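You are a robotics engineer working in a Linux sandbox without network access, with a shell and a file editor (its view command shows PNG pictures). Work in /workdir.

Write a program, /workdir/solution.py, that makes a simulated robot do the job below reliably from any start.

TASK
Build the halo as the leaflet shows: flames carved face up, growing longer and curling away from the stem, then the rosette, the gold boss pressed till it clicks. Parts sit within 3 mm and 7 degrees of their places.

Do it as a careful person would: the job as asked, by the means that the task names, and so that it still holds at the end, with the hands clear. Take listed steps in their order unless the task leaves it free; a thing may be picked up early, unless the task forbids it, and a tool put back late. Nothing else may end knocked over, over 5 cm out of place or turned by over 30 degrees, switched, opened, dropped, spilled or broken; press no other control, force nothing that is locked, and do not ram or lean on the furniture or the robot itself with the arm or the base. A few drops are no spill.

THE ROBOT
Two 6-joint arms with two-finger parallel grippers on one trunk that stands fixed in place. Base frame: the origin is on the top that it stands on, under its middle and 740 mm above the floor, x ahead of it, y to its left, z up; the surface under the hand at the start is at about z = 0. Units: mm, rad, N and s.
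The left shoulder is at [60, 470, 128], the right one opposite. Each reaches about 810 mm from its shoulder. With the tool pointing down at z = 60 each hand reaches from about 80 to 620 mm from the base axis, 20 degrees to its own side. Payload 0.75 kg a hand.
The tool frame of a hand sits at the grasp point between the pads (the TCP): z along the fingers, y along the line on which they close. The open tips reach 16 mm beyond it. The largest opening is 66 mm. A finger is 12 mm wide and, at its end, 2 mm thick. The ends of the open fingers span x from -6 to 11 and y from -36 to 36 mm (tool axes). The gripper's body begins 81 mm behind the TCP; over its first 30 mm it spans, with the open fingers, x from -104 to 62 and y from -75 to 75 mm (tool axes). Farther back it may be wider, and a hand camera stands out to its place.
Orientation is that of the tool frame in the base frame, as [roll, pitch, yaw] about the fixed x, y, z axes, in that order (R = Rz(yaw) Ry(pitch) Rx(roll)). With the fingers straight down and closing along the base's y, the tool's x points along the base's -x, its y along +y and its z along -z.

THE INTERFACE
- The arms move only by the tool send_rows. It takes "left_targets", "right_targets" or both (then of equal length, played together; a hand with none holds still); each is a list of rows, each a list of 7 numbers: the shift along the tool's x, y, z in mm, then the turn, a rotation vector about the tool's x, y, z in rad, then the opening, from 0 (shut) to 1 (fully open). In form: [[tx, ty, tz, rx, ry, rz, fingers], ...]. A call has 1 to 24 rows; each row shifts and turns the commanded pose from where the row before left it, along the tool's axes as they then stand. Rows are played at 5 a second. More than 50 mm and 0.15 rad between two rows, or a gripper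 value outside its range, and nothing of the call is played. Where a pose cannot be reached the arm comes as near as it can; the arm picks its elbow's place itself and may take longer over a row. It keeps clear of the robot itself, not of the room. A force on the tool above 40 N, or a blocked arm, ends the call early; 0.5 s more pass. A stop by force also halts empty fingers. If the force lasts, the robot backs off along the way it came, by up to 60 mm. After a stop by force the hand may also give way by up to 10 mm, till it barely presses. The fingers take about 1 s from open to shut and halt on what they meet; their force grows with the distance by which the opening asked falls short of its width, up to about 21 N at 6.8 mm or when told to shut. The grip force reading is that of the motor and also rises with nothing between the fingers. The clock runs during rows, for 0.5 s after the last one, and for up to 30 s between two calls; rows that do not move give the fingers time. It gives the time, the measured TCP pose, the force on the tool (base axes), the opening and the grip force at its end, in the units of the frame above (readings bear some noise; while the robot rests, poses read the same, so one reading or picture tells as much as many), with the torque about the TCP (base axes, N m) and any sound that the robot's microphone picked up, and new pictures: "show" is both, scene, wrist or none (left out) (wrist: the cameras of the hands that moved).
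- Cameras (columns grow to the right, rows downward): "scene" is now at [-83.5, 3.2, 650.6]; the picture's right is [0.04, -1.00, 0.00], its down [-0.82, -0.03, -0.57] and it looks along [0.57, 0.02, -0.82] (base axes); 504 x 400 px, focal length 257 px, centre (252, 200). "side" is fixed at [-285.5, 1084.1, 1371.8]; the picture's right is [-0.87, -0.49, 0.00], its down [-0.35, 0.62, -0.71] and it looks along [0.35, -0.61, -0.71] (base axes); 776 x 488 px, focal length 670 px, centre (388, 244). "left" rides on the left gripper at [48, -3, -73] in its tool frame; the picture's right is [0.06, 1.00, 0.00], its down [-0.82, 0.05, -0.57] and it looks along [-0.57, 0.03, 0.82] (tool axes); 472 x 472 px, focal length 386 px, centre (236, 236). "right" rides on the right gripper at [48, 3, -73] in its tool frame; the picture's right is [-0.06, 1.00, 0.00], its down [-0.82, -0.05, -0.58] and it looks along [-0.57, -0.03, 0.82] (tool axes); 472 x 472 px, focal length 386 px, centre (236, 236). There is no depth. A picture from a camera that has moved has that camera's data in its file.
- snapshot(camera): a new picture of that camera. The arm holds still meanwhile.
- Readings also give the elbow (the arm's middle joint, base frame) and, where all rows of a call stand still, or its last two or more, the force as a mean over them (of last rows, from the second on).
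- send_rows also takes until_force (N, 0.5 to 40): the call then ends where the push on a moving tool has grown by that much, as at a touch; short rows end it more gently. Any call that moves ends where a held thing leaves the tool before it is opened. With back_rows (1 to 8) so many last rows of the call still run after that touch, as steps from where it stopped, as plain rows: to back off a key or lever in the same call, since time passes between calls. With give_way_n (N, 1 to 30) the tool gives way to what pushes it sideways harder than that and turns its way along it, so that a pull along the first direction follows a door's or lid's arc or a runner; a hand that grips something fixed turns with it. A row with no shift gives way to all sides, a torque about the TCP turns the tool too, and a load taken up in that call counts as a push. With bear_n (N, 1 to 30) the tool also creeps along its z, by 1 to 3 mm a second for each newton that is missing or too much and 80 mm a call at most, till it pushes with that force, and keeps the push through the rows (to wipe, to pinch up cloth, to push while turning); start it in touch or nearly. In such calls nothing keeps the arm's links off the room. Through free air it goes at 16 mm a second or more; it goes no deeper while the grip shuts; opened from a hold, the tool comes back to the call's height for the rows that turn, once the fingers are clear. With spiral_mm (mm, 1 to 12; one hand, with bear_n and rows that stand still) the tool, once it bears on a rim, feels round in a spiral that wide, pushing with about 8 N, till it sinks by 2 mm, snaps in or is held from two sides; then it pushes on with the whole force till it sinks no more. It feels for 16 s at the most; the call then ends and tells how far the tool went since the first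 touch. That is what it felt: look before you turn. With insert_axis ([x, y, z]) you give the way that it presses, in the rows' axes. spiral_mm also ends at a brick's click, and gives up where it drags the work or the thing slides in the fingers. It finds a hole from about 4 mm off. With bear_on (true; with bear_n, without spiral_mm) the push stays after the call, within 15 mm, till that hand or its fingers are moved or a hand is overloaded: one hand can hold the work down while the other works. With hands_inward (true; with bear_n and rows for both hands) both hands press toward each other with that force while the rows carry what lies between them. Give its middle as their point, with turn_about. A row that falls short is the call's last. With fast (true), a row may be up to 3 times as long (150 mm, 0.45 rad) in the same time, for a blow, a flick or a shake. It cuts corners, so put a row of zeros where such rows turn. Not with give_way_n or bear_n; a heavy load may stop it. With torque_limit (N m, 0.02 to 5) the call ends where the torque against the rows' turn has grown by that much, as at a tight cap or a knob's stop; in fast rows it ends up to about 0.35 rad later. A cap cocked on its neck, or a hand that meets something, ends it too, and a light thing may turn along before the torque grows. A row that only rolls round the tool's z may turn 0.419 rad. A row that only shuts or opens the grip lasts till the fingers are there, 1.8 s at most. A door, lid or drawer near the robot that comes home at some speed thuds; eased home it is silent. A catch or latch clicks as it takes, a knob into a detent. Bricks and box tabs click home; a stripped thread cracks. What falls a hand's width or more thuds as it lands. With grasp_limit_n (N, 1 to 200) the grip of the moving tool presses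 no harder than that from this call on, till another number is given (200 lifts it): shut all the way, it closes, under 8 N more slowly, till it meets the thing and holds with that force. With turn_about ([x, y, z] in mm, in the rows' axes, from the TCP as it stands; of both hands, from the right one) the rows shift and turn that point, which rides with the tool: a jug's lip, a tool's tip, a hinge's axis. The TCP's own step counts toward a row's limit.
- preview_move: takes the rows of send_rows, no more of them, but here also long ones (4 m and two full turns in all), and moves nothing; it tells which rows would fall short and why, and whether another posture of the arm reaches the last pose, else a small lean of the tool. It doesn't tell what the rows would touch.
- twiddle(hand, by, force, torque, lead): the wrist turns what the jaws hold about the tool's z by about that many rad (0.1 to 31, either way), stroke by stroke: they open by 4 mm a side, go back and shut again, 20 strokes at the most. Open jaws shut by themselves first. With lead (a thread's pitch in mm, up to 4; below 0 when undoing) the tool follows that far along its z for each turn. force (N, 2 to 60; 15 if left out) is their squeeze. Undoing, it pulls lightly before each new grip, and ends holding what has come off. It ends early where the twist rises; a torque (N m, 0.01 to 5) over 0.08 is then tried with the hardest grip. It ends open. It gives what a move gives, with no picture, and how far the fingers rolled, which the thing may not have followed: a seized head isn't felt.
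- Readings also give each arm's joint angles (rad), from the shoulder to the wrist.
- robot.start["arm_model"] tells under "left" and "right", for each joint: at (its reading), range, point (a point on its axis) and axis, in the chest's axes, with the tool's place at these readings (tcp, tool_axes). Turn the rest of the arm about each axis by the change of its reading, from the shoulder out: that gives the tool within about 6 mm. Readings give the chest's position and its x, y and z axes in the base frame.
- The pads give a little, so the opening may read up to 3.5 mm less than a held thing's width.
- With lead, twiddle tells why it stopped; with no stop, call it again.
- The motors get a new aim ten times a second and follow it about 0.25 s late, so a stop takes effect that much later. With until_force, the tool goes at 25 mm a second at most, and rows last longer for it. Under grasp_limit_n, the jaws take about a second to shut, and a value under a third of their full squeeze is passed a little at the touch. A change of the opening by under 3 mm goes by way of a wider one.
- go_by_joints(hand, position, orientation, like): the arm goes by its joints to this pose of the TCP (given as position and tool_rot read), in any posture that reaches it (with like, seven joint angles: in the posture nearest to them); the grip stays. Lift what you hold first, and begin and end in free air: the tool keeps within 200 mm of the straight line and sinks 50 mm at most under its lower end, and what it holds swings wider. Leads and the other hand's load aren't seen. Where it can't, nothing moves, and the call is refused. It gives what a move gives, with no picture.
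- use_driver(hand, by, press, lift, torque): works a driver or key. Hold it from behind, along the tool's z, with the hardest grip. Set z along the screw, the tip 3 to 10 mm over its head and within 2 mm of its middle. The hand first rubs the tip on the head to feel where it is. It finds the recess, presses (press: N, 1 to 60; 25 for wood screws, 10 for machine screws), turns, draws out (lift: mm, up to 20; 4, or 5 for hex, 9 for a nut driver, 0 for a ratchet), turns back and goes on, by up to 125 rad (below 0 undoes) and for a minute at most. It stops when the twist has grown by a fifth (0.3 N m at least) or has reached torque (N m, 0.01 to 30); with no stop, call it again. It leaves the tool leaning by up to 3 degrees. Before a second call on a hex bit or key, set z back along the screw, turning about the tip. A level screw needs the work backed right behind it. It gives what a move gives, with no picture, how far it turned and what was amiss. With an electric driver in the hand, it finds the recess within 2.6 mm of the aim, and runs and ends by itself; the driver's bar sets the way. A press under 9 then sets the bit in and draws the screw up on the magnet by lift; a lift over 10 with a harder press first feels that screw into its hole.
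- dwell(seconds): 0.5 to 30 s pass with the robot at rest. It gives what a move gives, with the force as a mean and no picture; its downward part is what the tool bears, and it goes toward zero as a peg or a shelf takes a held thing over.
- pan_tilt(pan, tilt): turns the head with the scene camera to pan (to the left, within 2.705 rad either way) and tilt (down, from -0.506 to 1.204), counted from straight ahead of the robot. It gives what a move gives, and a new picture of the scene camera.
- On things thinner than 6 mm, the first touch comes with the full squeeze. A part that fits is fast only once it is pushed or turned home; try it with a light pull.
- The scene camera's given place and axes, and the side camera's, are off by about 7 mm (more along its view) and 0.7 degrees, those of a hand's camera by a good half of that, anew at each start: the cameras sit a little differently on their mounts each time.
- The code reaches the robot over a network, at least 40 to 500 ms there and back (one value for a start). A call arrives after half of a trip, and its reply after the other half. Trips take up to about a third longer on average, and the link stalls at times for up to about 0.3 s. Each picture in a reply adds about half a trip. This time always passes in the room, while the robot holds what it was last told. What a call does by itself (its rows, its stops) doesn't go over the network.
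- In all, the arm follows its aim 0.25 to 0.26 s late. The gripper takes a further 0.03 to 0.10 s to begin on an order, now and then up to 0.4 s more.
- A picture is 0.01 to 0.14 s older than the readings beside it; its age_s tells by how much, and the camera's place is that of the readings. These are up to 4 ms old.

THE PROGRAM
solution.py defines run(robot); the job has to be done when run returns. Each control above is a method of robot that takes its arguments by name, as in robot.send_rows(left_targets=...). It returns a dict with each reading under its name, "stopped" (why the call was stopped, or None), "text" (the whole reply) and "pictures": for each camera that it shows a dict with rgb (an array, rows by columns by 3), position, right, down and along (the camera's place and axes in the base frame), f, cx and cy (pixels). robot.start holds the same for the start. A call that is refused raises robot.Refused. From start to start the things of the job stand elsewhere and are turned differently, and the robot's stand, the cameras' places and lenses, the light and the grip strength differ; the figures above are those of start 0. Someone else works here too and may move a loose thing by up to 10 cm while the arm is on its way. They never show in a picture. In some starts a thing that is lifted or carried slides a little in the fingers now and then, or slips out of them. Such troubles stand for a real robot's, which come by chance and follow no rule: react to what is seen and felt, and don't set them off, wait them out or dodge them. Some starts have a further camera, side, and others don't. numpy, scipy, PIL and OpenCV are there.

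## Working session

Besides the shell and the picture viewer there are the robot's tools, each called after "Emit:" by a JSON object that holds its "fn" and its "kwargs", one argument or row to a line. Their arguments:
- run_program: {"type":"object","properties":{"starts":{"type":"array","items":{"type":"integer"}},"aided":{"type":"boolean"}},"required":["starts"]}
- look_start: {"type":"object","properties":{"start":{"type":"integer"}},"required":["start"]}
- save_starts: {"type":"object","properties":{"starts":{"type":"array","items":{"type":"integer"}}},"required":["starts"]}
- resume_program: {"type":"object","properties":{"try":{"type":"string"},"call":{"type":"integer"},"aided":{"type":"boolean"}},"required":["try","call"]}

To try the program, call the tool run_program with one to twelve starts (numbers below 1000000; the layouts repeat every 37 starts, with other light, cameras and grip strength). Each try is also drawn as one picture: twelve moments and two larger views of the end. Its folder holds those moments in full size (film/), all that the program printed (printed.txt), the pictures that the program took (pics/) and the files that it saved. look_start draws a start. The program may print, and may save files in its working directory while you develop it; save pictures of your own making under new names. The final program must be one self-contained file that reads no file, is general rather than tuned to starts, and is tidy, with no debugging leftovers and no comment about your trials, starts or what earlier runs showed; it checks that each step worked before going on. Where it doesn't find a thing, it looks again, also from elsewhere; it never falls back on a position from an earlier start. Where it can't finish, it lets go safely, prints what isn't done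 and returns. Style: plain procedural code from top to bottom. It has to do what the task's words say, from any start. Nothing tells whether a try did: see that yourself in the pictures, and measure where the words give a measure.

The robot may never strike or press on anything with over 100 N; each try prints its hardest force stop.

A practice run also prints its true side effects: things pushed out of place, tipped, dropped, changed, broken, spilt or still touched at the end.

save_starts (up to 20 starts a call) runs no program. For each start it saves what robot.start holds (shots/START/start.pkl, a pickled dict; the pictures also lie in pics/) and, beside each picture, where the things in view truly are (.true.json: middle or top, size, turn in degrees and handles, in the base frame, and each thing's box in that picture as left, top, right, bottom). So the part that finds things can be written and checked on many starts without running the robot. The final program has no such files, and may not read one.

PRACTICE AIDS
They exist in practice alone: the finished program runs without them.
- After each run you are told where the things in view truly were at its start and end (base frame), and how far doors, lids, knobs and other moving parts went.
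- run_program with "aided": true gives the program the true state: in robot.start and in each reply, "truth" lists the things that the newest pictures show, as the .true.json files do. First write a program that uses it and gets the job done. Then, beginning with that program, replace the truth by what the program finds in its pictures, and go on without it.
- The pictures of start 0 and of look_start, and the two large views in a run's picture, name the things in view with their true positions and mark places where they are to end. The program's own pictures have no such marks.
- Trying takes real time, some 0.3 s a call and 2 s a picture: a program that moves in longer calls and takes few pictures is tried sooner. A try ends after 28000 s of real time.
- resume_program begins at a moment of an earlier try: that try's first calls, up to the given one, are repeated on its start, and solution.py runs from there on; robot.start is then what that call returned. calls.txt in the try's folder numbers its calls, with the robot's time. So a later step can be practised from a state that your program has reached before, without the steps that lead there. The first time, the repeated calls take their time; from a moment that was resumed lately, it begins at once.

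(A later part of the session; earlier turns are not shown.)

```bash
cd /workdir; ls; wc -l p/*.py; cat p/a_base.py
```

```text
an1.py
an2.py
an3.py
an4.py
ba_disc.py
ba_fl.py
build.py
cal24_left.pkl
cal24_right.pkl
disc.pkl
e1.py
e10.py
e10b.py
e2.py
e3.py
e4.py
e5.py
e6.py
e7.py
e8.py
e9.py
eS.py
ed.py
exp1.py
exp2.py
exp3.py
exp4.py
exp5.py
exp6.py
exp7.py
exp8.py
exp9.py
fits24.pkl
fl_init.py
flames.pkl
geo.py
kin0.py
lg.sh
lib0.py
lib1.py
log.txt
ml.py
mm.py
mont.py
ol.py
orth.pkl
p
p_old14
p_old20
p_old22
p_old26
p_old28
p_old30
pics
plot.py
r1.py
r2.py
r3.py
res.sh
runs
shots
sm.sh
solution.py
start0
t1.py
t10.py
t11.py
t12.py
t13.py
t2.py
t3.py
t4.py
t5.py
t6.py
t7.py
t8.py
t9.py
test1.py
test2.py
tp.py
truths.py
tv.py
v
vis0.py
  236 p/a_base.py
  258 p/b_arm.py
  307 p/c_see.py
  287 p/d_find.py
   56 p/dbg.py
  131 p/e_plan.py
  491 p/f_job.py
 1766 total
"""Builds the flame halo: disc, nine flames, rosette and boss.

Poses are 4x4 matrices in the base frame; lengths are in mm and angles in rad. A part's own frame lies on its
underside: under the middle of a round part, and at a flame's root with x towards its tip.
"""
import cv2
import numpy as np
from numpy.linalg import inv, norm
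from scipy.optimize import least_squares
from scipy.spatial.distance import cdist
from scipy.spatial.transform import Rotation

ARM = {}    # for each hand: joint aim and reading, grip, calibration, and what it holds
ROOM = {}   # the robot, its last reply, the edges of the table and the places of the parts


# ---------------------------------------------------------------- rigid motions

def turn(vector):
    angle = np.sqrt(vector[0] ** 2 + vector[1] ** 2 + vector[2] ** 2)
    if angle < 1e-12:
        return np.eye(3)
    x, y, z = np.asarray(vector) / angle
    cross = np.array([[0, -z, y], [z, 0, -x], [-y, x, 0]])
    return np.eye(3) + np.sin(angle) * cross + (1 - np.cos(angle)) * cross @ cross


def frame(position=(0, 0, 0), axes=np.eye(3)):
    pose = np.eye(4)
    pose[:3, :3], pose[:3, 3] = axes, position
    return pose


def shift(x, y, z):
    return frame((x, y, z))


def rx(angle):
    c, s = np.cos(angle), np.sin(angle)
    return np.array([[1, 0, 0, 0], [0, c, -s, 0], [0, s, c, 0], [0, 0, 0, 1]])


def ry(angle):
    c, s = np.cos(angle), np.sin(angle)
    return np.array([[c, 0, s, 0], [0, 1, 0, 0], [-s, 0, c, 0], [0, 0, 0, 1]])


def rz(angle):
    c, s = np.cos(angle), np.sin(angle)
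    return np.array([[c, -s, 0, 0], [s, c, 0, 0], [0, 0, 1, 0], [0, 0, 0, 1]])


def flat(x, y, angle):
    return shift(x, y, 0) @ rz(angle)


def lifted(pose, height):
    return shift(0, 0, height) @ pose


def apply(pose, points):
    return np.asarray(points, float) @ pose[:3, :3].T + pose[:3, 3]


def heading(pose):
    return np.arctan2(pose[1, 0], pose[0, 0])


def level(pose):
    return flat(pose[0, 3], pose[1, 3], heading(pose))


def slant(pose):
    return np.arccos(min(pose[2, 2], 1))


def twist(pose):
    """A pose as six numbers: its shift and its rotation vector."""
    return np.r_[pose[:3, 3], Rotation.from_matrix(pose[:3, :3]).as_rotvec()]


def gap(a, b):
    """Shift and rotation vector from pose b to pose a, in base axes."""
    return twist(frame(a[:3, 3] - b[:3, 3], a[:3, :3] @ b[:3, :3].T))


# ---------------------------------------------------------------- the parts

DISC, ROSETTE, BOSS = 'disc', 'rosette', 'boss'

# Flame bodies seen from above, carved face up, as they sit left of the crown.
FLAME_BODY = {
    'crown': [(0, -17.9), (16.3, -20.2), (20.5, -20.4), (24.8, -19.8), (27, -16.6), (32.9, -16.1), (40.1, -14.2),
              (51.7, -9.5), (53.7, -7.4), (77.5, -1.7), (80.2, -0.6), (80.2, 0.6), (77.5, 1.7), (53.7, 7.4),
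              (51.7, 9.5), (40.1, 14.2), (32.9, 16.1), (27, 16.6), (24.8, 19.8), (20.5, 20.4), (16.3, 20.2),
              (0, 17.9)],
    'long': [(0, -17.5), (7.1, -19.6), (13.6, -21.1), (15.4, -21.2), (16.9, -18.4), (23.7, -20.1), (29, -20.6),
             (39.2, -20.6), (40.7, -19.4), (48.7, -21), (58.9, -24.2), (61.4, -24.1), (67.3, -26), (67, -24.4),
             (50.4, -10.5), (47.6, -7), (35.8, 5.1), (32.1, 8.2), (27.7, 11.1), (26.3, 14.3), (25, 15.4),
             (20.9, 17.4), (16.3, 18.4), (6.1, 17.8), (3.8, 18.7), (0, 17.7)],
    'medium': [(0, -17.5), (5.8, -19.6), (11.3, -21.1), (12.5, -21.1), (13.7, -18.3), (18.2, -19.6), (22.1, -20.1),
               (31.8, -19.8), (33.3, -18.5), (39.2, -19.3), (45.6, -21.2), (54.6, -22.4), (54.9, -21.9), (54.8, -21),
               (48.2, -15.4), (41.1, -8.7), (29.6, 5.5), (26.5, 8.6), (22.9, 11.1), (21.7, 14.5), (20.4, 15.5),
               (17.7, 17.2), (13.7, 18.4), (7.1, 17.7), (1.7, 18.4), (0, 17.2)],
    'short': [(0, -18.2), (5.2, -20.1), (9, -21.3), (10.1, -21.3), (11, -18.5), (16, -19.9), (20.6, -19.8),
              (25.8, -18.9), (26.9, -17.4), (32, -17.7), (37.1, -18.8), (40.9, -18.2), (44.3, -19.1), (44.2, -17.2),
              (33.6, -7.1), (31.1, -3.1), (22.3, 8.7), (18.5, 11.9), (17.2, 15.8), (13.4, 18.2), (10.7, 18.7),
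              (7.1, 18.2), (1.7, 18.7), (0, 17.8)],
    'tiny': [(0, -18.1), (5.5, -20.6), (7.5, -21), (8, -18.7), (14.3, -19.2), (19.1, -17.4), (20.1, -15.9),
             (24.4, -15.7), (28.7, -16), (30.2, -15), (32.9, -15), (33.1, -13.5), (25, -5), (16.5, 9.6),
             (13.8, 12.3), (13, 15.9), (10.6, 18.1), (8.2, 18.9), (2.9, 17.9), (1.9, 18.8), (0, 17.7)]}


def edge_samples(low, top, step):
    """Points, with their directions, along the lower, upper and jutting upright edges of a solid."""
    sense = np.sign(cv2.contourArea(low[:, :2].astype(np.float32), True))
    points, ways = [], []
    for i in range(len(low)):
        edges = [(ring[i - 1], ring[i]) for ring in (low, top)]
        before, after = low[i - 1] - low[i - 2], low[i] - low[i - 1]
        if sense * np.cross(before, after)[2] > 0.3 * norm(before) * norm(after):
            edges.append((low[i - 1], top[i - 1]))
        for a, b in edges:
            count = max(1, round(norm(b - a) / step))
            points += [a + (b - a) * (k + 0.5) / count for k in range(count)]
            ways += [(b - a) / norm(b - a)] * count
    return np.c_[points, ways]


def model_of(solids, step=1.0):
    """A model made of solids, each given by its lower and its upper ring of corners."""
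    samples = np.concatenate([edge_samples(low, top, step) for low, top in solids])
    moments = cv2.moments(solids[0][0][:, :2].astype(np.float32))
    centre = np.array([moments['m10'] / moments['m00'], moments['m01'] / moments['m00'], 7])
    rim = samples[samples[:, 2] == 0, :3]
    footprint = np.concatenate([rim[::4]] + [rim[::12] * k + centre * [1, 1, 0] * (1 - k) for k in (0.3, 0.65)])
    return dict(solids=solids, points=samples[:, :3], ways=samples[:, 3:], centre=centre, area=moments['m00'],
                footprint=footprint)


def prism(outline, height):
    outline = np.array(outline, float)[:, :2]
    return np.c_[outline, np.zeros(len(outline))], np.c_[outline, np.broadcast_to(height, len(outline))]


def circle(radius, z, count=24):
    angles = np.arange(count) * 2 * np.pi / count
    return np.c_[radius * np.cos(angles), radius * np.sin(angles), np.full(count, z)]


def flame_model(size, side):
    tenon = [(0, 16), (0, 5.68), (-14.15, 9.2), (-14.15, -9.2), (0, -5.68), (0, -16)]
    heights = [14.8, 16, 16, 16, 16, 14.8] + [13.6] * len(FLAME_BODY[size])
    return model_of([prism(np.array(tenon + FLAME_BODY[size]) * [1, side], heights)])


def disc_model():
    side = [(65, -21.12, 0), (65, -6.02, 0), (50.98, -9.55, 0), (50.98, 9.55, 0), (65, 6.02, 0)]
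    rim = [corner[:2] for k in range(-4, 5) for corner in apply(rz(k * np.pi / 5), side)]
    stem = [(-65, 21.12), (-65.1, 16.83), (-71.33, 15.54), (-95.06, 10.97), (-117, 11)]
    return model_of([prism(rim + stem + [(x, -y) for x, y in stem[:0:-1]], 15.2)], 1.5)


def rosette_model():
    angles = np.linspace(-1.24, 1.24, 9)[:-1]
    petal = np.c_[18 + 9.2 * np.cos(angles), 9.2 * np.sin(angles), 0 * angles]
    return model_of([prism(np.concatenate([apply(rz(k * np.pi / 4), petal) for k in range(8)]), 10.6)], 1.2)


def boss_model():
    rings = [circle(*ring) for ring in ((11.05, 0), (11.05, 8.5), (10.2, 11.7), (7.8, 14.5), (4.2, 16.4))]
    return model_of(list(zip(rings, rings[1:])))


def list_parts():
    """All parts in the leaflet's order: model, place on the disc, and how each is gripped and fitted.

    grip is where the fingertips go, width what they hold there, and hinge the point about which the part may tip
    between them. nose is the point that enters, entry how far above its place it meets the slot or the peg, and
    turns the number of ways in which the part fits.
    """
    parts = {DISC: dict(disc_model(), place=np.eye(4), grip=(0, 0, 20), width=8, turns=1)}
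    for k, size in enumerate(FLAME_BODY):
        widest = 0.245 * max(FLAME_BODY[size])[0]
        for side, word in ((1, 'left '), (-1, 'right ')) if k else ((0, ''),):
            parts[f'{word}{size} flame'] = dict(
                flame_model(size, side or 1), place=rz(side * k * np.pi / 5) @ shift(65.4, 0, 0),
                grip=(min(widest + 2.2, 12.5), -1.2 * side, 2.5), width=40, hinge=(widest, 0, 4.5), nose=(-5, 0, 0),
                entry=16, turns=1)
    parts[ROSETTE] = dict(rosette_model(), place=shift(0, 0, 16), grip=(0, 0, 2.5), width=52, hinge=(0, 0, 4.5),
                          nose=(0, 0, 0), entry=22, turns=8)
    parts[BOSS] = dict(boss_model(), place=shift(0, 0, 29), grip=(0, 0, 3.5), width=22, hinge=(0, 0, 5.5),
                       nose=(0, 0, 0), entry=9, turns=12)
    return parts


def tumbled(part, rotation, **traits):
    """A part as it lies on the table after a fall that has turned it so."""
    pose = lifted(rotation, -apply(rotation, part['points'])[:, 2].min())
    points = apply(pose, part['points'])
    return dict(part, solids=[tuple(apply(pose, ring) for ring in solid) for solid in part['solids']], points=points,
                ways=apply(rotation, part['ways']), centre=apply(pose, part['centre']), footprint=points[::7],
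                area=0.9 * cv2.contourArea(cv2.convexHull(points[:, :2].astype(np.float32))), **traits)


def list_tumbles(parts):
    """The ways in which a part may lie after a fall. tipping is how far the hand then has to turn it, at the most."""
    forms = {}
    for name, part in parts.items():
        if name != DISC:
            grip = (0, 0, 5) if name == BOSS else (max(part['hinge'][0] - 3, 0), -part['grip'][1], 2.5)
            forms[name + ' face down'] = tumbled(part, rx(np.pi), lies='face down', grip=grip,
                                                 tipping=1.6 if name == BOSS else np.pi)
        if name == BOSS:
            forms[name + ' on side'] = tumbled(part, ry(np.pi / 2), lies='on side', grip=(1.5, 0, 3.6), turns=1,
                                               tipping=np.pi / 2)
        if name.endswith('flame'):
            hull = cv2.convexHull(part['solids'][0][0][:, :2].astype(np.float32))[:, 0] @ [1, 1j]
            for a, b in zip(hull, np.roll(hull, 1)):
                if 0 < ((part['centre'] @ [1, 1j, 0] - a) / (b - a)).real < 1 and abs(b - a) > 10:
                    forms[f'{name} on edge {len(forms)}'] = tumbled(part, rx(-np.pi / 2) @ rz(-np.angle(b - a)),
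                                                                    lies='on edge')
    return forms


PART = {name: dict(part, real=name, lies='face up') for name, part in list_parts().items()}
KIT, ORDER, FLAMES = list(PART), list(PART)[1:], list(PART)[1:-2]
PART.update(list_tumbles(PART))


def halo_model(names):
    """The disc with these parts in their places."""
    return model_of([tuple(apply(PART[name]['place'], ring) for ring in solid)
                     for name in [DISC, *names] for solid in PART[name]['solids']], 1.5)
```

```bash
cd /workdir; cat p/b_arm.py
```

```text
# ---------------------------------------------------------------- the arms

SIDE = {'left': 1, 'right': -1}
SHOULDER = {hand: np.array([60., 470 * side, 128]) for hand, side in SIDE.items()}
UPPER_ARM, FOREARM, WRIST, CRANK = 305.9, 300.0, 199.7, 0.1974
JOINT_LOW = np.array([-3.0, -1.8, 0.5, -1.5, 0.2, -2.94])
JOINT_HIGH = np.array([3.0, 1.2, 3.05, 1.5, 2.18, 2.94])
DOWN = np.diag([-1., 1, -1, 1])     # tool pointing down
TIP = shift(3.5, 0, 16)             # between the fingertips, in the tool frame
FULL_OPENING = 66
TRAVEL_HEIGHT = 62                  # of the fingertips
HAND_SHAPE = np.array([(x, side * y, z) for side in (1, -1) for x, y, z in (
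    (-2, 30, 16), (9, 30, 16), (3, 10, 16), (-15, 48, -20), (15, 48, -20), (-22, 70, -60), (0, 72, -60), (22, 70, -60),
    (62, 12, -75), (40, 30, -80), (62, 12, -111), (-60, 25, -100), (-104, 12, -111), (-104, 12, -150),
    (50, 50, -200), (-50, 50, -200))])
ELBOW_SHAPE = [(-18, -42, 315), (-18, 42, 315)]     # the back corners of the upper arm


def forward(hand, q):
    return (frame(SHOULDER[hand]) @ rz(q[0]) @ ry(q[1] + CRANK) @ shift(0, 0, UPPER_ARM) @ ry(q[2] - CRANK)
            @ shift(0, 0, FOREARM) @ rz(q[3]) @ ry(q[4]) @ rz(q[5]) @ shift(0, 0, WRIST))


def inverse(hand, pose):
    w = pose[:3, 3] - WRIST * pose[:3, 2] - SHOULDER[hand]
    waist = np.arctan2(w[1], w[0])
    elbow = np.arccos(np.clip((w @ w - UPPER_ARM ** 2 - FOREARM ** 2) / (2 * UPPER_ARM * FOREARM), -1, 1))
    up = (np.arctan2(np.hypot(w[0], w[1]), w[2])
          - np.arctan2(FOREARM * np.sin(elbow), UPPER_ARM + FOREARM * np.cos(elbow)))
    m = (rz(waist) @ ry(up + elbow)).T @ pose
    return np.array([waist, up - CRANK, elbow + CRANK, np.arctan2(m[1, 2], m[0, 2]),
                     np.arccos(np.clip(m[2, 2], -1, 1)), np.arctan2(m[2, 1], -m[2, 0])])


def tool_at(hand, q):
    """Where the tool truly is when the joints read q."""
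    return forward(hand, q + ARM[hand]['calibration'][:6])


def tool(hand):
    return tool_at(hand, ARM[hand]['q'])


def joints_for(hand, pose):
    return inverse(hand, pose) - ARM[hand]['calibration'][:6]


def mount(hand, calibration=None):
    """The hand camera's pose in the tool frame."""
    c = ARM[hand]['calibration'] if calibration is None else calibration
    return ARM[hand]['mount'] @ frame(c[6:9], turn(c[9:]))


def azimuth(hand, point):
    return np.arctan2(point[1] - SHOULDER[hand][1], point[0] - SHOULDER[hand][0])


def read_pose(reply, hand):
    return frame(reply[hand + '_position'], Rotation.from_euler('xyz', reply[hand + '_tool_rot']).as_matrix())


def camera_pose(picture):
    return frame(picture['position'], np.array([picture['right'], picture['down'], picture['along']]).T)


def opening(hand):
    return ROOM['reply'][hand + '_opening']


def off_shoulders(points):
    return np.hypot(points[..., 0] - SHOULDER['left'][0], abs(points[..., 1]) - SHOULDER['left'][1])


def clearance(points):
    """How far points keep off the mast, the shoulders, the walls and the leaning leaflets; all must be above ground."""
    x, y, z = points.T
    mast = np.hypot(x + 0.3 * np.maximum(z - 95, 0), y) - np.interp(z, (20, 40), (54, 32))
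    shoulder = off_shoulders(points) - np.interp(z, (100, 135), (101, 62))
    behind = np.minimum(np.interp(y, *ROOM['foot']) + 0.5 * z, ROOM['back wall']) - x - 8
    return min(mast.min(), shoulder.min(), behind.min(), y.min() - ROOM['right wall'] - 8, 10 * (z.min() + 9))


def leeway(hand, q):
    """How many mm the arm has to spare at these joint angles; below zero where it may not take them."""
    elbow = apply(frame(SHOULDER[hand]) @ rz(q[0]) @ ry(q[1]), ELBOW_SHAPE)
    joints = min((q - JOINT_LOW).min(), (JOINT_HIGH - q).min(), SIDE[hand] * q[0] + 2, 1 - SIDE[hand] * q[0])
    return min(joints / 0.015, elbow[:, 1].min() - ROOM['right wall'], clearance(apply(tool_at(hand, q), HAND_SHAPE)),
               clearance(apply(forward(hand, q), HAND_SHAPE[6:]) + [0, 0, 4]) + 2)


def raised(pose):
    return lifted(pose, max(0, TRAVEL_HEIGHT - (pose @ TIP)[2, 3]))


def reaches(hand, pose, spare=0):
    """Whether the tool can come down to a pose from the travel height."""
    q = joints_for(hand, pose)
    return (leeway(hand, q) > spare and leeway(hand, joints_for(hand, raised(pose))) > spare
            and all(abs(q - barred).max() > 0.07 for barred in ARM[hand]['barred']))


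def note(hand, reply):
    """Takes in a reply: where the arm is, and whether the boss was last heard to snap home or to pop loose."""
    ROOM['reply'], ARM[hand]['q'] = reply, inverse(hand, read_pose(reply, hand))
    heard = str(reply.get('heard'))
    home, loosened = max(heard.rfind('snap'), heard.rfind('click')), heard.rfind('pop')
    if home != loosened:
        ROOM['clicked'] = home > loosened


def send(hand, aims, still=2, look=False, **options):
    """Plays joint aims as rows of tool steps. Tells whether all of them were played."""
    arm = ARM[hand]
    poses = [forward(hand, q) for q in [arm['aim'], *aims]]
    steps = [twist(inv(a) @ b).tolist() for a, b in zip(poses, poses[1:])] + [[0.] * 6] * still
    rows = [step + [min(arm['grip'] / FULL_OPENING, 1.)] for step in steps]
    arm['aim'], complete = ([arm['aim'], *aims])[-1], True
    while rows and complete:
        show = 'wrist' if look and len(rows) <= 24 else 'none'
        reply = ROOM['robot'].send_rows(**{hand + '_targets': rows[:24]}, show=show, **options)
        rows, complete = rows[24:], not reply['stopped'] and 'out of reach' not in reply['text']
        note(hand, reply)
        dbg_call(hand, reply, complete) #dbg
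    if hand in reply.get('pictures', {}):
        arm['q'] = inverse(hand, camera_pose(reply['pictures'][hand]) @ inv(arm['mount']))
    if 'out of reach' in reply['text']:
        arm['barred'].append(arm['aim'])
    if not complete:
        arm['aim'] = arm['q']
    return complete


def set_grip(hand, width, look=False):
    ARM[hand]['grip'] = float(width)
    return send(hand, [], still=5, look=look)


def line(hand, start, end, step):
    """Joint angles for a sweep of the tool about the shoulder; the wrist rolls evenly, never through its end stop."""
    ends = []
    for q in (start, end):
        pose = forward(hand, q)
        bearing, radius = azimuth(hand, pose[:3, 3]), norm((pose[:3, 3] - SHOULDER[hand])[:2])
        lean = twist(pose @ rz(q[0] - q[5]) @ DOWN)[3:]
        ends.append(np.r_[bearing, radius, pose[2, 3], lean, q[5] - q[0]])
    change, apart = ends[1] - ends[0], gap(forward(hand, start), forward(hand, end))
    count = int(max(norm(apart[:3]) / step, norm(apart[3:]) / 0.12, abs(change[6]) / 0.12)) + 1
    between = [ends[0] + change * k / count for k in range(1, count)]
    return [inverse(hand, frame(apply(flat(*SHOULDER[hand][:2], v[0]), (v[1], 0, v[2])), turn(v[3:6]))
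                    @ DOWN @ rz(v[6])) for v in between] + [end]


def slack(q, sense):
    """How far the aim of each joint has to lead it, for friction and weight, when it moves in this sense."""
    load = 6.29 * np.sin(q[1] + CRANK) + 3.81 * np.sin(q[1] + q[2])
    return np.where(sense > 0, [2.5, 5 - 1.6 * load, 3.5, 1.5, 3, 4], [-2, -3 - 4 * load, -11, -1.5, -8, -4]) / 1000


def drive(hand, path, **options):
    """Takes the joints along a path, each aim leading by its joint's slack, and eases into the end."""
    arm = ARM[hand]
    before, end = [arm['q'], *path][-2:]
    length = norm(gap(forward(hand, before), forward(hand, end)) * [1, 1, 1, 200, 200, 200])
    path = path[:-1] + [end + (before - end) * left / length for left in (12, 5, 1.5) if left < 0.7 * length] + [end]
    aim, reached, aims = arm['aim'], arm['q'], []
    run = np.zeros(6) #dbg
    for q in path:
        change = q - reached
        moving = abs(change) > 0.0015
        new = np.where(moving, q + slack(q, change), aim)
        reached = np.where(moving, q, reached)
        run = np.where(moving, np.where(run * change > 0, run + change, change), run) #dbg
        step = gap(forward(hand, new), forward(hand, aim))
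        count = int(max(norm(step[:3]) / 47, norm(step[3:]) / 0.14)) + 1
        aims += [aim + (new - aim) * (k + 1) / count for k in range(count)]
        aim = new
    complete = send(hand, aims, **options)
    dbg_miss(hand, end, run) #dbg
    return complete


def move(hand, pose, step=15, **options):
    return drive(hand, line(hand, ARM[hand]['q'], joints_for(hand, pose), step), **options)


def drawn_in(hand, q):
    """The joint angles with the tool drawn towards the shoulder, if it is far out."""
    pose = forward(hand, q)
    outward = (pose[:3, 3] - SHOULDER[hand]) * [1, 1, 0]
    return inverse(hand, frame(outward * (min(340 / norm(outward), 1) - 1)) @ pose)


def route(hand, start, end, step):
    """The way between two raised poses: straight if that is clear, else the best one over the open table."""
    near, far = drawn_in(hand, start), drawn_in(hand, end)
    routes, costs = [[start, end], [start, near, end], [start, far, end], [start, near, far, end]], []
    for x, y in ((280, 120), (330, 270)):
        hub = joints_for(hand, shift(x, SIDE[hand] * y, TRAVEL_HEIGHT + 20) @ DOWN)
        turning = [np.r_[hub[:5], start[5]], np.r_[hub[:5], end[5]]]
        routes += [[start, *turning, end], [start, near, *turning, far, end]]
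    enough = min(leeway(hand, start), leeway(hand, end), 8) - 1
    for stops in routes:
        path = [q for a, b in zip(stops, stops[1:]) for q in line(hand, a, b, 12)]
        costs.append(sum(max(0, enough - leeway(hand, q)) for q in path) + len(path) / 20)
        if costs[0] < len(path) / 20 + 1 and len(costs) == 1:
            break
    stops = routes[np.argmin(costs)]
    if len(costs) > 1: dbg_note('   route', np.argmin(costs), np.array(costs), round(enough), min(leeway(hand, q) for a, b in zip(stops, stops[1:]) for q in line(hand, a, b, 12)).round(1)) #dbg
    return [q for a, b in zip(stops, stops[1:]) for q in line(hand, a, b, step)]


def travel(hand, pose, **options):
    """Goes up, across and down to a pose, after parking the other hand."""
    arm, other = ARM[hand], 'left' if hand == 'right' else 'right'
    if not ARM[other]['parked']:
        park(other)
    if arm['parked']:
        renew_aim(hand)
    arm['parked'] = False
    up, over = joints_for(hand, raised(tool(hand))), joints_for(hand, raised(pose))
    path = line(hand, arm['q'], up, 15) + route(hand, up, over, 42 if arm['hold'] is None else 30)
    if raised(pose)[2, 3] > pose[2, 3] + 1:
        path += [over] + line(hand, over, joints_for(hand, pose), 15)
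    return drive(hand, path, **options)


def park(hand):
    """Takes a hand up and aside, clear of the work and of the head camera's view."""
    other = 'left' if hand == 'right' else 'right'
    was_parked, ARM[other]['parked'] = ARM[other]['parked'], True
    travel(hand, shift(320, 450 * SIDE[hand], 230) @ DOWN, still=0)
    ARM[hand]['parked'], ARM[other]['parked'] = True, was_parked


def renew_aim(hand):
    """Tells the arm its aim outright: stops reset it, and steps that are added up let it drift."""
    arm = ARM[hand]
    pose = forward(hand, arm['aim'])
    reply = ROOM['robot'].go_by_joints(hand=hand, position=pose[:3, 3].tolist(),
                                       orientation=Rotation.from_matrix(pose[:3, :3]).as_euler('xyz').tolist(),
                                       like=list(ROOM['reply'][hand + '_joint angles']))
    note(hand, reply)
    dbg_call(hand, reply, True) #dbg


def stir(hand, pose, width, calm=0, **options):
    """Eases the tool to a pose while the wrist stirs by so many mm, after some calm rows, to work past friction."""
    q = joints_for(hand, pose)
    start = ARM[hand]['aim']
    end = q + 0.6 * slack(q, np.ones(6)) + 0.4 * slack(q, -np.ones(6)) - [0, 0, 0.004, 0, 0, 0]
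    aims, rows = [], 15 + calm
    for row in range(1, rows + 1):
        size = width / WRIST * np.interp(row, (calm, calm + 3, rows - 4, rows), (0, 1, 1, 0))
        circling = np.array([0, 0, 0, np.sin(1.2 * row), np.sin(0.85 * row), np.sin(row + 1)])
        aims.append(start + (end - start) * min(1, row / 8) + size * circling)
    return send(hand, aims, still=0, **options)
```

```bash
cd /workdir; cat p/c_see.py
```

```text
# ---------------------------------------------------------------- pictures

def tones(colours):
    """How red and how yellow colours are, whatever their brightness."""
    red, green, blue = np.moveaxis(colours, -1, 0)
    return (red - green) / (red + green + 12), (green - blue) / (green + blue + 12)


def warmth(view, colours):
    """How far colours are from the table's towards those of the part sought; any part's, if none is."""
    red, yellow = [tone - table for tone, table in zip(tones(colours), view['table'])]
    yellow = yellow + (colours[..., :2].min(-1) - 150).clip(0, 60) / 400    # strong light washes the yellow out
    if view['sought'] == ROSETTE:
        return 1.25 * yellow - np.maximum(red - 0.27, 0)
    if view['sought'] == BOSS:
        return yellow - 0.6 * np.maximum(red, 0)
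    return np.maximum(red, yellow) - view['stain']


def tuned(view, name, stain=0):
    """The same view, with the colours of this part standing out, even from ground that is stained so much."""
    view = dict(view, sought=name, stain=stain)
    return dict(view, warmth=warmth(view, view['smooth']))


def view_of(picture, pose):
    image = picture['rgb'].astype(np.float32)
    smooth = cv2.GaussianBlur(image, (0, 0), 0.9)
    red, yellow = tones(smooth)
    greenest = red < min(np.percentile(red, 20), np.percentile(red, 2) + 0.04)
    view = dict(image=image, smooth=smooth, pose=pose, lens=(picture['f'], picture['cx'] - 0.5, picture['cy'] - 0.5),
                table=(np.median(red[greenest]), np.median(yellow[greenest])), hidden=np.zeros(red.shape, np.uint8))
    return tuned(view, None)


def hand_view(hand):
    """The picture that the hand's camera has of this moment, with what the fingers hide."""
    if hand not in ROOM['reply'].get('pictures', {}):
        send(hand, [], look=True)
    view = view_of(ROOM['reply']['pictures'][hand], tool(hand) @ mount(hand))
    inner = opening(hand) / 2
    fingers = [[np.array([[8.5 + 0.19 * s, side * inner, 16 - s], [8.5 + 0.19 * s, side * outer, 16 - s],
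                          [-1.5 - 0.37 * s, side * outer, 16 - s], [-1.5 - 0.37 * s, side * inner, 16 - s]])
                for s, outer in ((0, inner + 2), (70, inner + 41))] for side in (1, -1)]
    view.update(hand=hand, q=ARM[hand]['q'], hidden=cover(view, dict(solids=fingers), tool(hand), 15))
    return view


def project(lens, points):
    return points[..., :2] / np.maximum(points[..., 2:], 5) * lens[0] + lens[1:]


def pixel_of(view, points):
    return project(view['lens'], apply(inv(view['pose']), points))


def on_table(view, pixel, height=7):
    ray = view['pose'][:3, :3] @ np.r_[(np.asarray(pixel) - view['lens'][1:]) / view['lens'][0], 1]
    return view['pose'][:3, 3] + ray * (height - view['pose'][2, 3]) / min(ray[2], -0.01)


def paint(shape, lens, model, seen):
    """The silhouette of a model whose pose in the camera's frame is seen."""
    mask = np.zeros(shape, np.uint8)
    for solid in model['solids']:
        low, top = [np.round(project(lens, apply(seen, ring)).clip(-9000, 9000) * 16).astype(np.int32)
                    for ring in solid]
        cv2.fillPoly(mask, [low], 1, shift=4)
        cv2.fillPoly(mask, [top], 1, shift=4)
        for side in np.stack([low, np.roll(low, -1, 0), np.roll(top, -1, 0), top], 1):
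            cv2.fillConvexPoly(mask, side, 1, shift=4)
    return mask


def cover(view, model, pose, grown=11):
    """The pixels that a model at a pose takes up, with a margin."""
    mask = paint(view['warmth'].shape, view['lens'], model, inv(view['pose']) @ pose)
    return cv2.dilate(mask, np.ones((grown, grown)))


def sample(mask, pixels, outside):
    columns, rows = np.round(pixels).astype(int).T
    inside = (columns >= 0) & (rows >= 0) & (columns < mask.shape[1]) & (rows < mask.shape[0])
    return np.where(inside, mask[rows.clip(0, mask.shape[0] - 1), columns.clip(0, mask.shape[1] - 1)], outside)


def contour(view, model, seen, hidden):
    """The model's points that lie on its visible outline, with their pixels and outward normals."""
    f, cx, cy = view['lens']
    points = apply(seen, model['points'])
    pixels = project(view['lens'], points)
    along = project(view['lens'], points + 0.1 * model['ways'] @ seen[:3, :3].T) - pixels
    length = norm(along, axis=1)
    normals = np.c_[along[:, 1], -along[:, 0]] / (length[:, None] + 1e-12)
    mask = paint(np.multiply(hidden.shape, 2), (2 * f, 2 * cx + 0.5, 2 * cy + 0.5), model, seen)
    ahead, behind = [sample(mask, 2 * (pixels + side * normals) + 0.5, 1) for side in (1, -1)]
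    normals[ahead > behind] *= -1
    keep = ((ahead != behind) & (sample(mask, 2 * (pixels + 3 * normals) + 0.5, 1) == 0)
            & (sample(mask, 2 * (pixels - 2.5 * normals) + 0.5, 0) == 1) & (length * points[:, 2] > 0.03 * f)
            & (points[:, 2] > 5) & (sample(hidden, pixels, 1) == 0)
            & (pixels > 4).all(1) & (pixels < np.array(hidden.shape[::-1]) - 5).all(1))
    return model['points'][keep], pixels[keep], normals[keep]


def find_edges(view, pixels, normals, reach):
    """For each pixel, how far along its normal the part gives way to the table, and how sure that is."""
    steps = np.arange(-reach - 3, reach + 3.01, 0.5)
    lines = pixels[:, None] + steps[None, :, None] * normals[:, None]
    across = np.c_[-normals[:, 1], normals[:, 0]][:, None]
    profile = np.mean([cv2.remap(view['image'], (lines + k * across).astype(np.float32), None, cv2.INTER_LINEAR,
                                 borderMode=cv2.BORDER_REPLICATE) for k in (-1, 0, 1)], 0)
    n = len(steps) - 12
    inner, outer = [sum(profile[:, k:k + n] for k in ks) / 3 for ks in ((0, 1, 2), (10, 11, 12))]
    warm_in, warm_out = warmth(view, inner), warmth(view, outer)
    score = (norm(profile[:, 7:n + 7] - profile[:, 5:n + 5], axis=2) * np.exp(-0.8 * (steps[6:n + 6] / reach) ** 2)
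             * (warm_in > 0.14) * (warm_in - warm_out > 0.09) * np.interp(warm_out, (0.08, 0.16, 0.25), (1, 0.2, 0)))
    rows, best = np.arange(len(pixels)), score.argmax(1)
    inner, outer = inner[rows, best], outer[rows, best]
    blend = np.einsum('nkc,nc->nk', profile[rows[:, None], best[:, None] + np.arange(13)], outer - inner)
    rise = np.diff(blend, axis=1).clip(0)[:, 2:10] ** 2
    middle = rise @ (np.arange(8) - 3.5) / 2 / (rise.sum(1) + 1e-9)
    glare = 0.34 * (outer - inner).sum(1) / ((outer + inner).sum(1) + 1e-6) - 0.05
    return steps[best + 6] + middle + glare, (score[rows, best] > 0) * (norm(outer - inner, axis=1) / 30).clip(0, 1)


def fit(view, model, pose, spread, reaches, hidden=0, start=None, about=(0, 0, 0)):
    """Fits a model's outline to the picture. spread tells how far it may be from the pose, about a point of its own.

    Gives its pose, the information on it, and the number and the share of outline points that agree.
    """
    expected, prior = inv(view['pose']) @ pose, np.diag(1 / np.array(spread, float) ** 2)
    there, back = frame(about), inv(frame(about))
    seen = expected if start is None else inv(view['pose']) @ start
    for reach in reaches:
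        points, pixels, normals = contour(view, model, seen, view['hidden'] | hidden)
        if len(points) < 12:
            return dict(pose=pose, count=0, share=0)
        offsets, sure = find_edges(view, pixels, normals, reach)
        edges = pixels + offsets[:, None] * normals
        for k in range(4):
            p = apply(seen, points)
            misses = ((edges - project(view['lens'], p)) * normals).sum(1)
            slope = np.c_[normals, -(normals * p[:, :2]).sum(1) / p[:, 2]] * view['lens'][0] / p[:, 2:] @ seen[:3, :3]
            slope = np.c_[slope, np.cross(points - about, slope)]
            weights = 4 * sure / (1 + (misses / (max(reach / 4, 0.4) / (1 + k / 2) + 0.15)) ** 2) ** 2
            information = slope.T @ (slope * weights[:, None])
            pull = slope.T @ (weights * misses) - prior @ twist(back @ inv(expected) @ seen @ there)
            change = np.linalg.solve(information + prior, pull)
            seen = seen @ there @ frame(change[:3], turn(change[3:])) @ back
    agree = (sure > 0) & (abs(misses) < max(1, 0.45 * view['lens'][0] / p[:, 2].mean()))
    dbg_fit(view, edges - misses[:, None] * normals, agree) #dbg
    return dict(pose=view['pose'] @ seen, seen=seen, information=information, count=agree.sum(), share=agree.mean())


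def good(found, share=0.65):
    return found['count'] >= 20 and found['share'] >= share


def slide(view, model, pose, reach, angles, scales=(1,), hidden=0):
    """Slides a model's silhouette over the picture, by up to reach pixels, and gives the pose that suits best."""
    signs = ((view['warmth'] - 0.15) / 0.05).clip(-1, 1).astype(np.float32)
    signs[cv2.dilate(view['hidden'] | hidden, np.ones((9, 9))) > 0] = 0
    signs = cv2.copyMakeBorder(signs, reach, reach, reach, reach, cv2.BORDER_CONSTANT, value=0)
    seen, centre, band, trials = inv(view['pose']) @ pose, model['centre'], np.ones((15, 15)), []
    for angle in angles:
        for scale in scales:
            trial = frame(apply(seen, centre) * (scale - 1)) @ seen @ frame(centre) @ rz(angle) @ frame(-centre)
            mask = paint(view['warmth'].shape, view['lens'], model, trial)
            pattern = (mask - cv2.erode(mask, band)).astype(np.float32) - (cv2.dilate(mask, band) - mask)
            _, score, _, place = cv2.minMaxLoc(cv2.matchTemplate(signs, pattern, cv2.TM_CCORR))
            moved = (np.array(place) - reach) / view['lens'][0] * apply(trial, centre)[2]
            trials.append((score / (abs(pattern).sum() + 1), view['pose'] @ shift(*moved, 0) @ trial))
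    return max(trials, key=lambda trial: trial[0])[1]


def relief(view, name, pose):
    """How strongly the top of a flat part is shaded, per mm: a carved face much more so than a plain back."""
    part = PART[name]
    top = max(part['solids'][0], key=lambda ring: ring[0, 2])
    scale = view['lens'][0] / apply(inv(view['pose']) @ pose, part['centre'])[2]
    inside = cover(view, dict(solids=[(top, top)]), pose, 1) > view['hidden']
    inside = cv2.distanceTransform(inside.astype(np.uint8), cv2.DIST_L2, 3) > 2 * scale + 1
    shade = cv2.GaussianBlur(np.log(view['image'].sum(2) + 40), (0, 0), 0.6 * scale)
    return scale * np.median(np.hypot(*np.gradient(shade))[inside]) if inside.sum() > 50 else 0.02


def blobs(view, threshold, known=0):
    """The patches of wood or gold: mask, place on the table, area in square mm, and whether each is seen whole."""
    mask = cv2.morphologyEx((view['warmth'] > threshold).astype(np.uint8), cv2.MORPH_CLOSE, np.ones((3, 3)))
    count, labels, stats, centres = cv2.connectedComponentsWithStats((mask > known).astype(np.uint8))
    cut = view['hidden'] > 0
    cut[[0, -1]] = cut[:, [0, -1]] = True
    found = []
    for k in np.flatnonzero(stats[1:, 4] >= 12) + 1:
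        place, right, below = [on_table(view, centres[k] + step) for step in ((0, 0), (1, 0), (0, 1))]
        area = stats[k, 4] * norm(np.cross(right - place, below - place))
        if (180 < area < 24000 and 0 < place[0] < np.interp(place[1], *ROOM['foot']) + 10
                and ROOM['right wall'] < place[1] < 520 and off_shoulders(place) > 95):
            patch = labels == k
            found.append(dict(mask=patch, box=stats[k, :4], place=place, area=area, whole=cut[patch].mean() < 0.004))
    return found


def likeness(view, blob, names):
    """For each of these parts, how well its silhouette can overlap a blob, and at what pose; the best first."""
    f, cx, cy = view['lens']
    x, y, width, height = blob['box']
    side = int(1.5 * max(width, height)) + 2
    left, top, zoom = x + (width - side) / 2, y + (height - side) / 2, 96 / side
    target = cv2.warpAffine(blob['mask'].astype(np.float32), np.array([[zoom, 0, -left * zoom], [0, zoom, -top * zoom]]),
                            (96, 96)) > 0.5
    lens, results = (f * zoom, (cx - left) * zoom, (cy - top) * zoom), []
    for name in names:
        part, trials = PART[name], []
        if 0.75 < blob['area'] / part['area'] < 2.4:
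            for angle in np.arange(0, 2 * np.pi / part['turns'] - 0.01, np.pi / 24):
                pose = frame(blob['place']) @ rz(angle) @ frame(-part['centre'])
                mask = paint(target.shape, lens, part, inv(view['pose']) @ pose) > 0
                trials.append(((mask & target).sum() / (mask | target).sum(), name, pose))
            results.append(max(trials, key=lambda trial: trial[0]))
    return sorted(results, key=lambda result: -result[0])


def identify(view, blob):
    """The part that a blob in a hand camera's picture shows, with its pose, or None."""
    results = []
    for overlap, name, pose in likeness(view, blob, PART)[:3]:
        found = fit(view, PART[name], pose, (6, 6, 4, 0.02, 0.02, 0.2), (6, 4, 3, 2, 2))
        mask = cover(view, PART[name], found['pose'], 1) > 0
        overlap = (mask & blob['mask']).sum() / (mask | blob['mask']).sum()
        dbg_note('   like', name, round(overlap, 2), round(found['share'], 2), found['count'], found['pose'][:3, 3]) #dbg
        if overlap + found['share'] > 1.62 and good(found, 0.7) and abs(found['pose'][2, 3]) < 0.05 * view['pose'][2, 3]:
            results.append((overlap + found['share'], name, found['pose']))
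    return max(results, key=lambda result: result[0])[1:] if results else None


def make_out(view, name, known):
    """The pose of a part that touches or leans on the known ones, or None."""
    part, results = PART[name], []
    for blob in blobs(view, 0.17, known):
        if blob['whole'] and 0.35 < blob['area'] / part['area'] < 2.4:
            angles = np.arange(0, 2 * np.pi / part['turns'] - 0.01, np.pi / 24)
            for sector in np.array_split(angles, 4):
                rough = slide(view, part, frame(blob['place'] - part['centre']), 35, sector, hidden=known)
                found = fit(view, part, rough, (8, 8, 8, 0.15, 0.15, 0.15), (10, 8, 5, 3, 2, 2), known)
                mask = cover(view, part, found['pose'], 1) > known
                overlap = (mask & blob['mask']).sum() / (mask | blob['mask']).sum()
                dbg_note('   make out', name, round(overlap, 2), round(found['share'], 2), found['count'], show6(twist(found['pose']))) #dbg
                if overlap > 0.8 and good(found, 0.75) and -8 < found['pose'][2, 3] < 35:
                    results.append((overlap + found['share'], found['pose']))
    return max(results, key=lambda result: result[0])[1] if results else None


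def trace(view, name, around, reach, angles):
    """The pose of a flame that lies on top of other wood, found by the directions of its edges; or None."""
    part, step, half, height = PART[name], 0.7, 84, 29.6
    span = np.arange(-reach - half * step, reach + half * step, step)
    grid = np.stack(np.meshgrid(span, span, [height]), -1)[:, :, 0] + [*around[:2], 0]
    pixels = pixel_of(view, grid).astype(np.float32)
    image = cv2.remap(view['smooth'], pixels, None, cv2.INTER_LINEAR, borderMode=cv2.BORDER_REPLICATE)
    shown = cv2.remap(1 - view['hidden'], pixels, None, cv2.INTER_NEAREST).astype(np.float32)
    down, right = np.gradient(np.log(image + 20), axis=(0, 1))
    edges = ((right + 1j * down) ** 2).sum(2)
    edges = cv2.GaussianBlur(np.dstack([edges.real, edges.imag]) / (abs(edges) + 0.0016)[..., None], (0, 0), 1)
    layers = (np.dstack([edges, warmth(view, image) < 0.12]) * shown[..., None]).astype(np.float32)
    top, centres = (part['points'][:, 2] > 13) & (abs(part['ways'][:, 2]) < 0.7), grid[half:-half, half:-half]
    known = [(heading(pose), on_table(view, pixel_of(view, apply(pose, [*PART[other]['centre'][:2], 14])), height))
             for other, pose in ROOM['at'].items() if other in FLAMES and other != name]
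    trials = []
    for angle in angles:
        pose = rz(angle) @ frame(-part['centre'])
        outline, corners = [np.round(apply(pose, points)[:, :2] / step).astype(np.int32) + half
                            for points in (part['points'][top], part['solids'][0][1])]
        inside = cv2.fillPoly(np.zeros((2 * half + 1,) * 2, np.float32), [corners], 1)
        pattern = np.dstack([0 * inside, 0 * inside, -1.5 * inside / inside.sum()])
        ways = (part['ways'][top] @ [1, 1j, 0] * np.exp(1j * angle)) ** 2
        pattern[outline[:, 1], outline[:, 0], :2] = -np.c_[ways.real, ways.imag] / top.sum()
        score = cv2.matchTemplate(layers, pattern, cv2.TM_CCORR)
        for bearing, centre in known:
            if np.cos(angle - bearing) > 0.7:
                score[norm(centres - centre, axis=2) < 16] = 0
        _, best, _, (column, row) = cv2.minMaxLoc(score)
        trials.append((best, shift(*centres[row, column, :2], 23) @ pose))
    best, pose = max(trials, key=lambda trial: trial[0])
    dbg_note('   trace', name, round(best, 2), show6(twist(pose)), apply(pose, part['centre']), dbg_tell(name)) #dbg
    return pose if best > 0.42 else None


def map_table(view):
    """Finds in the head camera's picture where the table is covered, and where it ends at walls and leaflets."""
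    xs, ys = np.arange(0, 800, 3.), np.arange(-720, 600, 3.)
    grid = np.stack(np.meshgrid(xs, ys, [0.], indexing='ij'), -1)[:, :, 0]
    pixels = pixel_of(view, grid).astype(np.float32)
    red, yellow = tones(cv2.remap(view['smooth'], pixels, None, cv2.INTER_LINEAR))
    green = (yellow - red > 0.5 * (view['table'][1] - view['table'][0])).astype(np.uint8)
    _, labels, stats, _ = cv2.connectedComponentsWithStats(cv2.morphologyEx(green, cv2.MORPH_OPEN, np.ones((5, 5))))
    table = labels == 1 + stats[1:, 4].argmax()
    far = cv2.morphologyEx((table * xs[:, None]).max(0)[None], cv2.MORPH_CLOSE, np.ones((1, 39)))[0]
    ROOM['right wall'] = np.percentile(ys[table[(xs > 200) & (xs < 640)].argmax(1)], 20)
    ROOM['back wall'] = np.percentile(far, 90)
    facing = ((abs(np.roll(far, 4) - np.roll(far, -4)) < 14) & (far > 380)).astype(np.uint8)
    facing = cv2.morphologyEx(facing[None], cv2.MORPH_OPEN, np.ones((1, 21)))[0]
    foot = cv2.erode(np.where(facing, far, ROOM['back wall'])[None], np.ones((1, 15)))[0]
    ROOM['foot'] = (ys, foot)
    ROOM['covered'] = grid[::2, ::2][~table[::2, ::2]]
```

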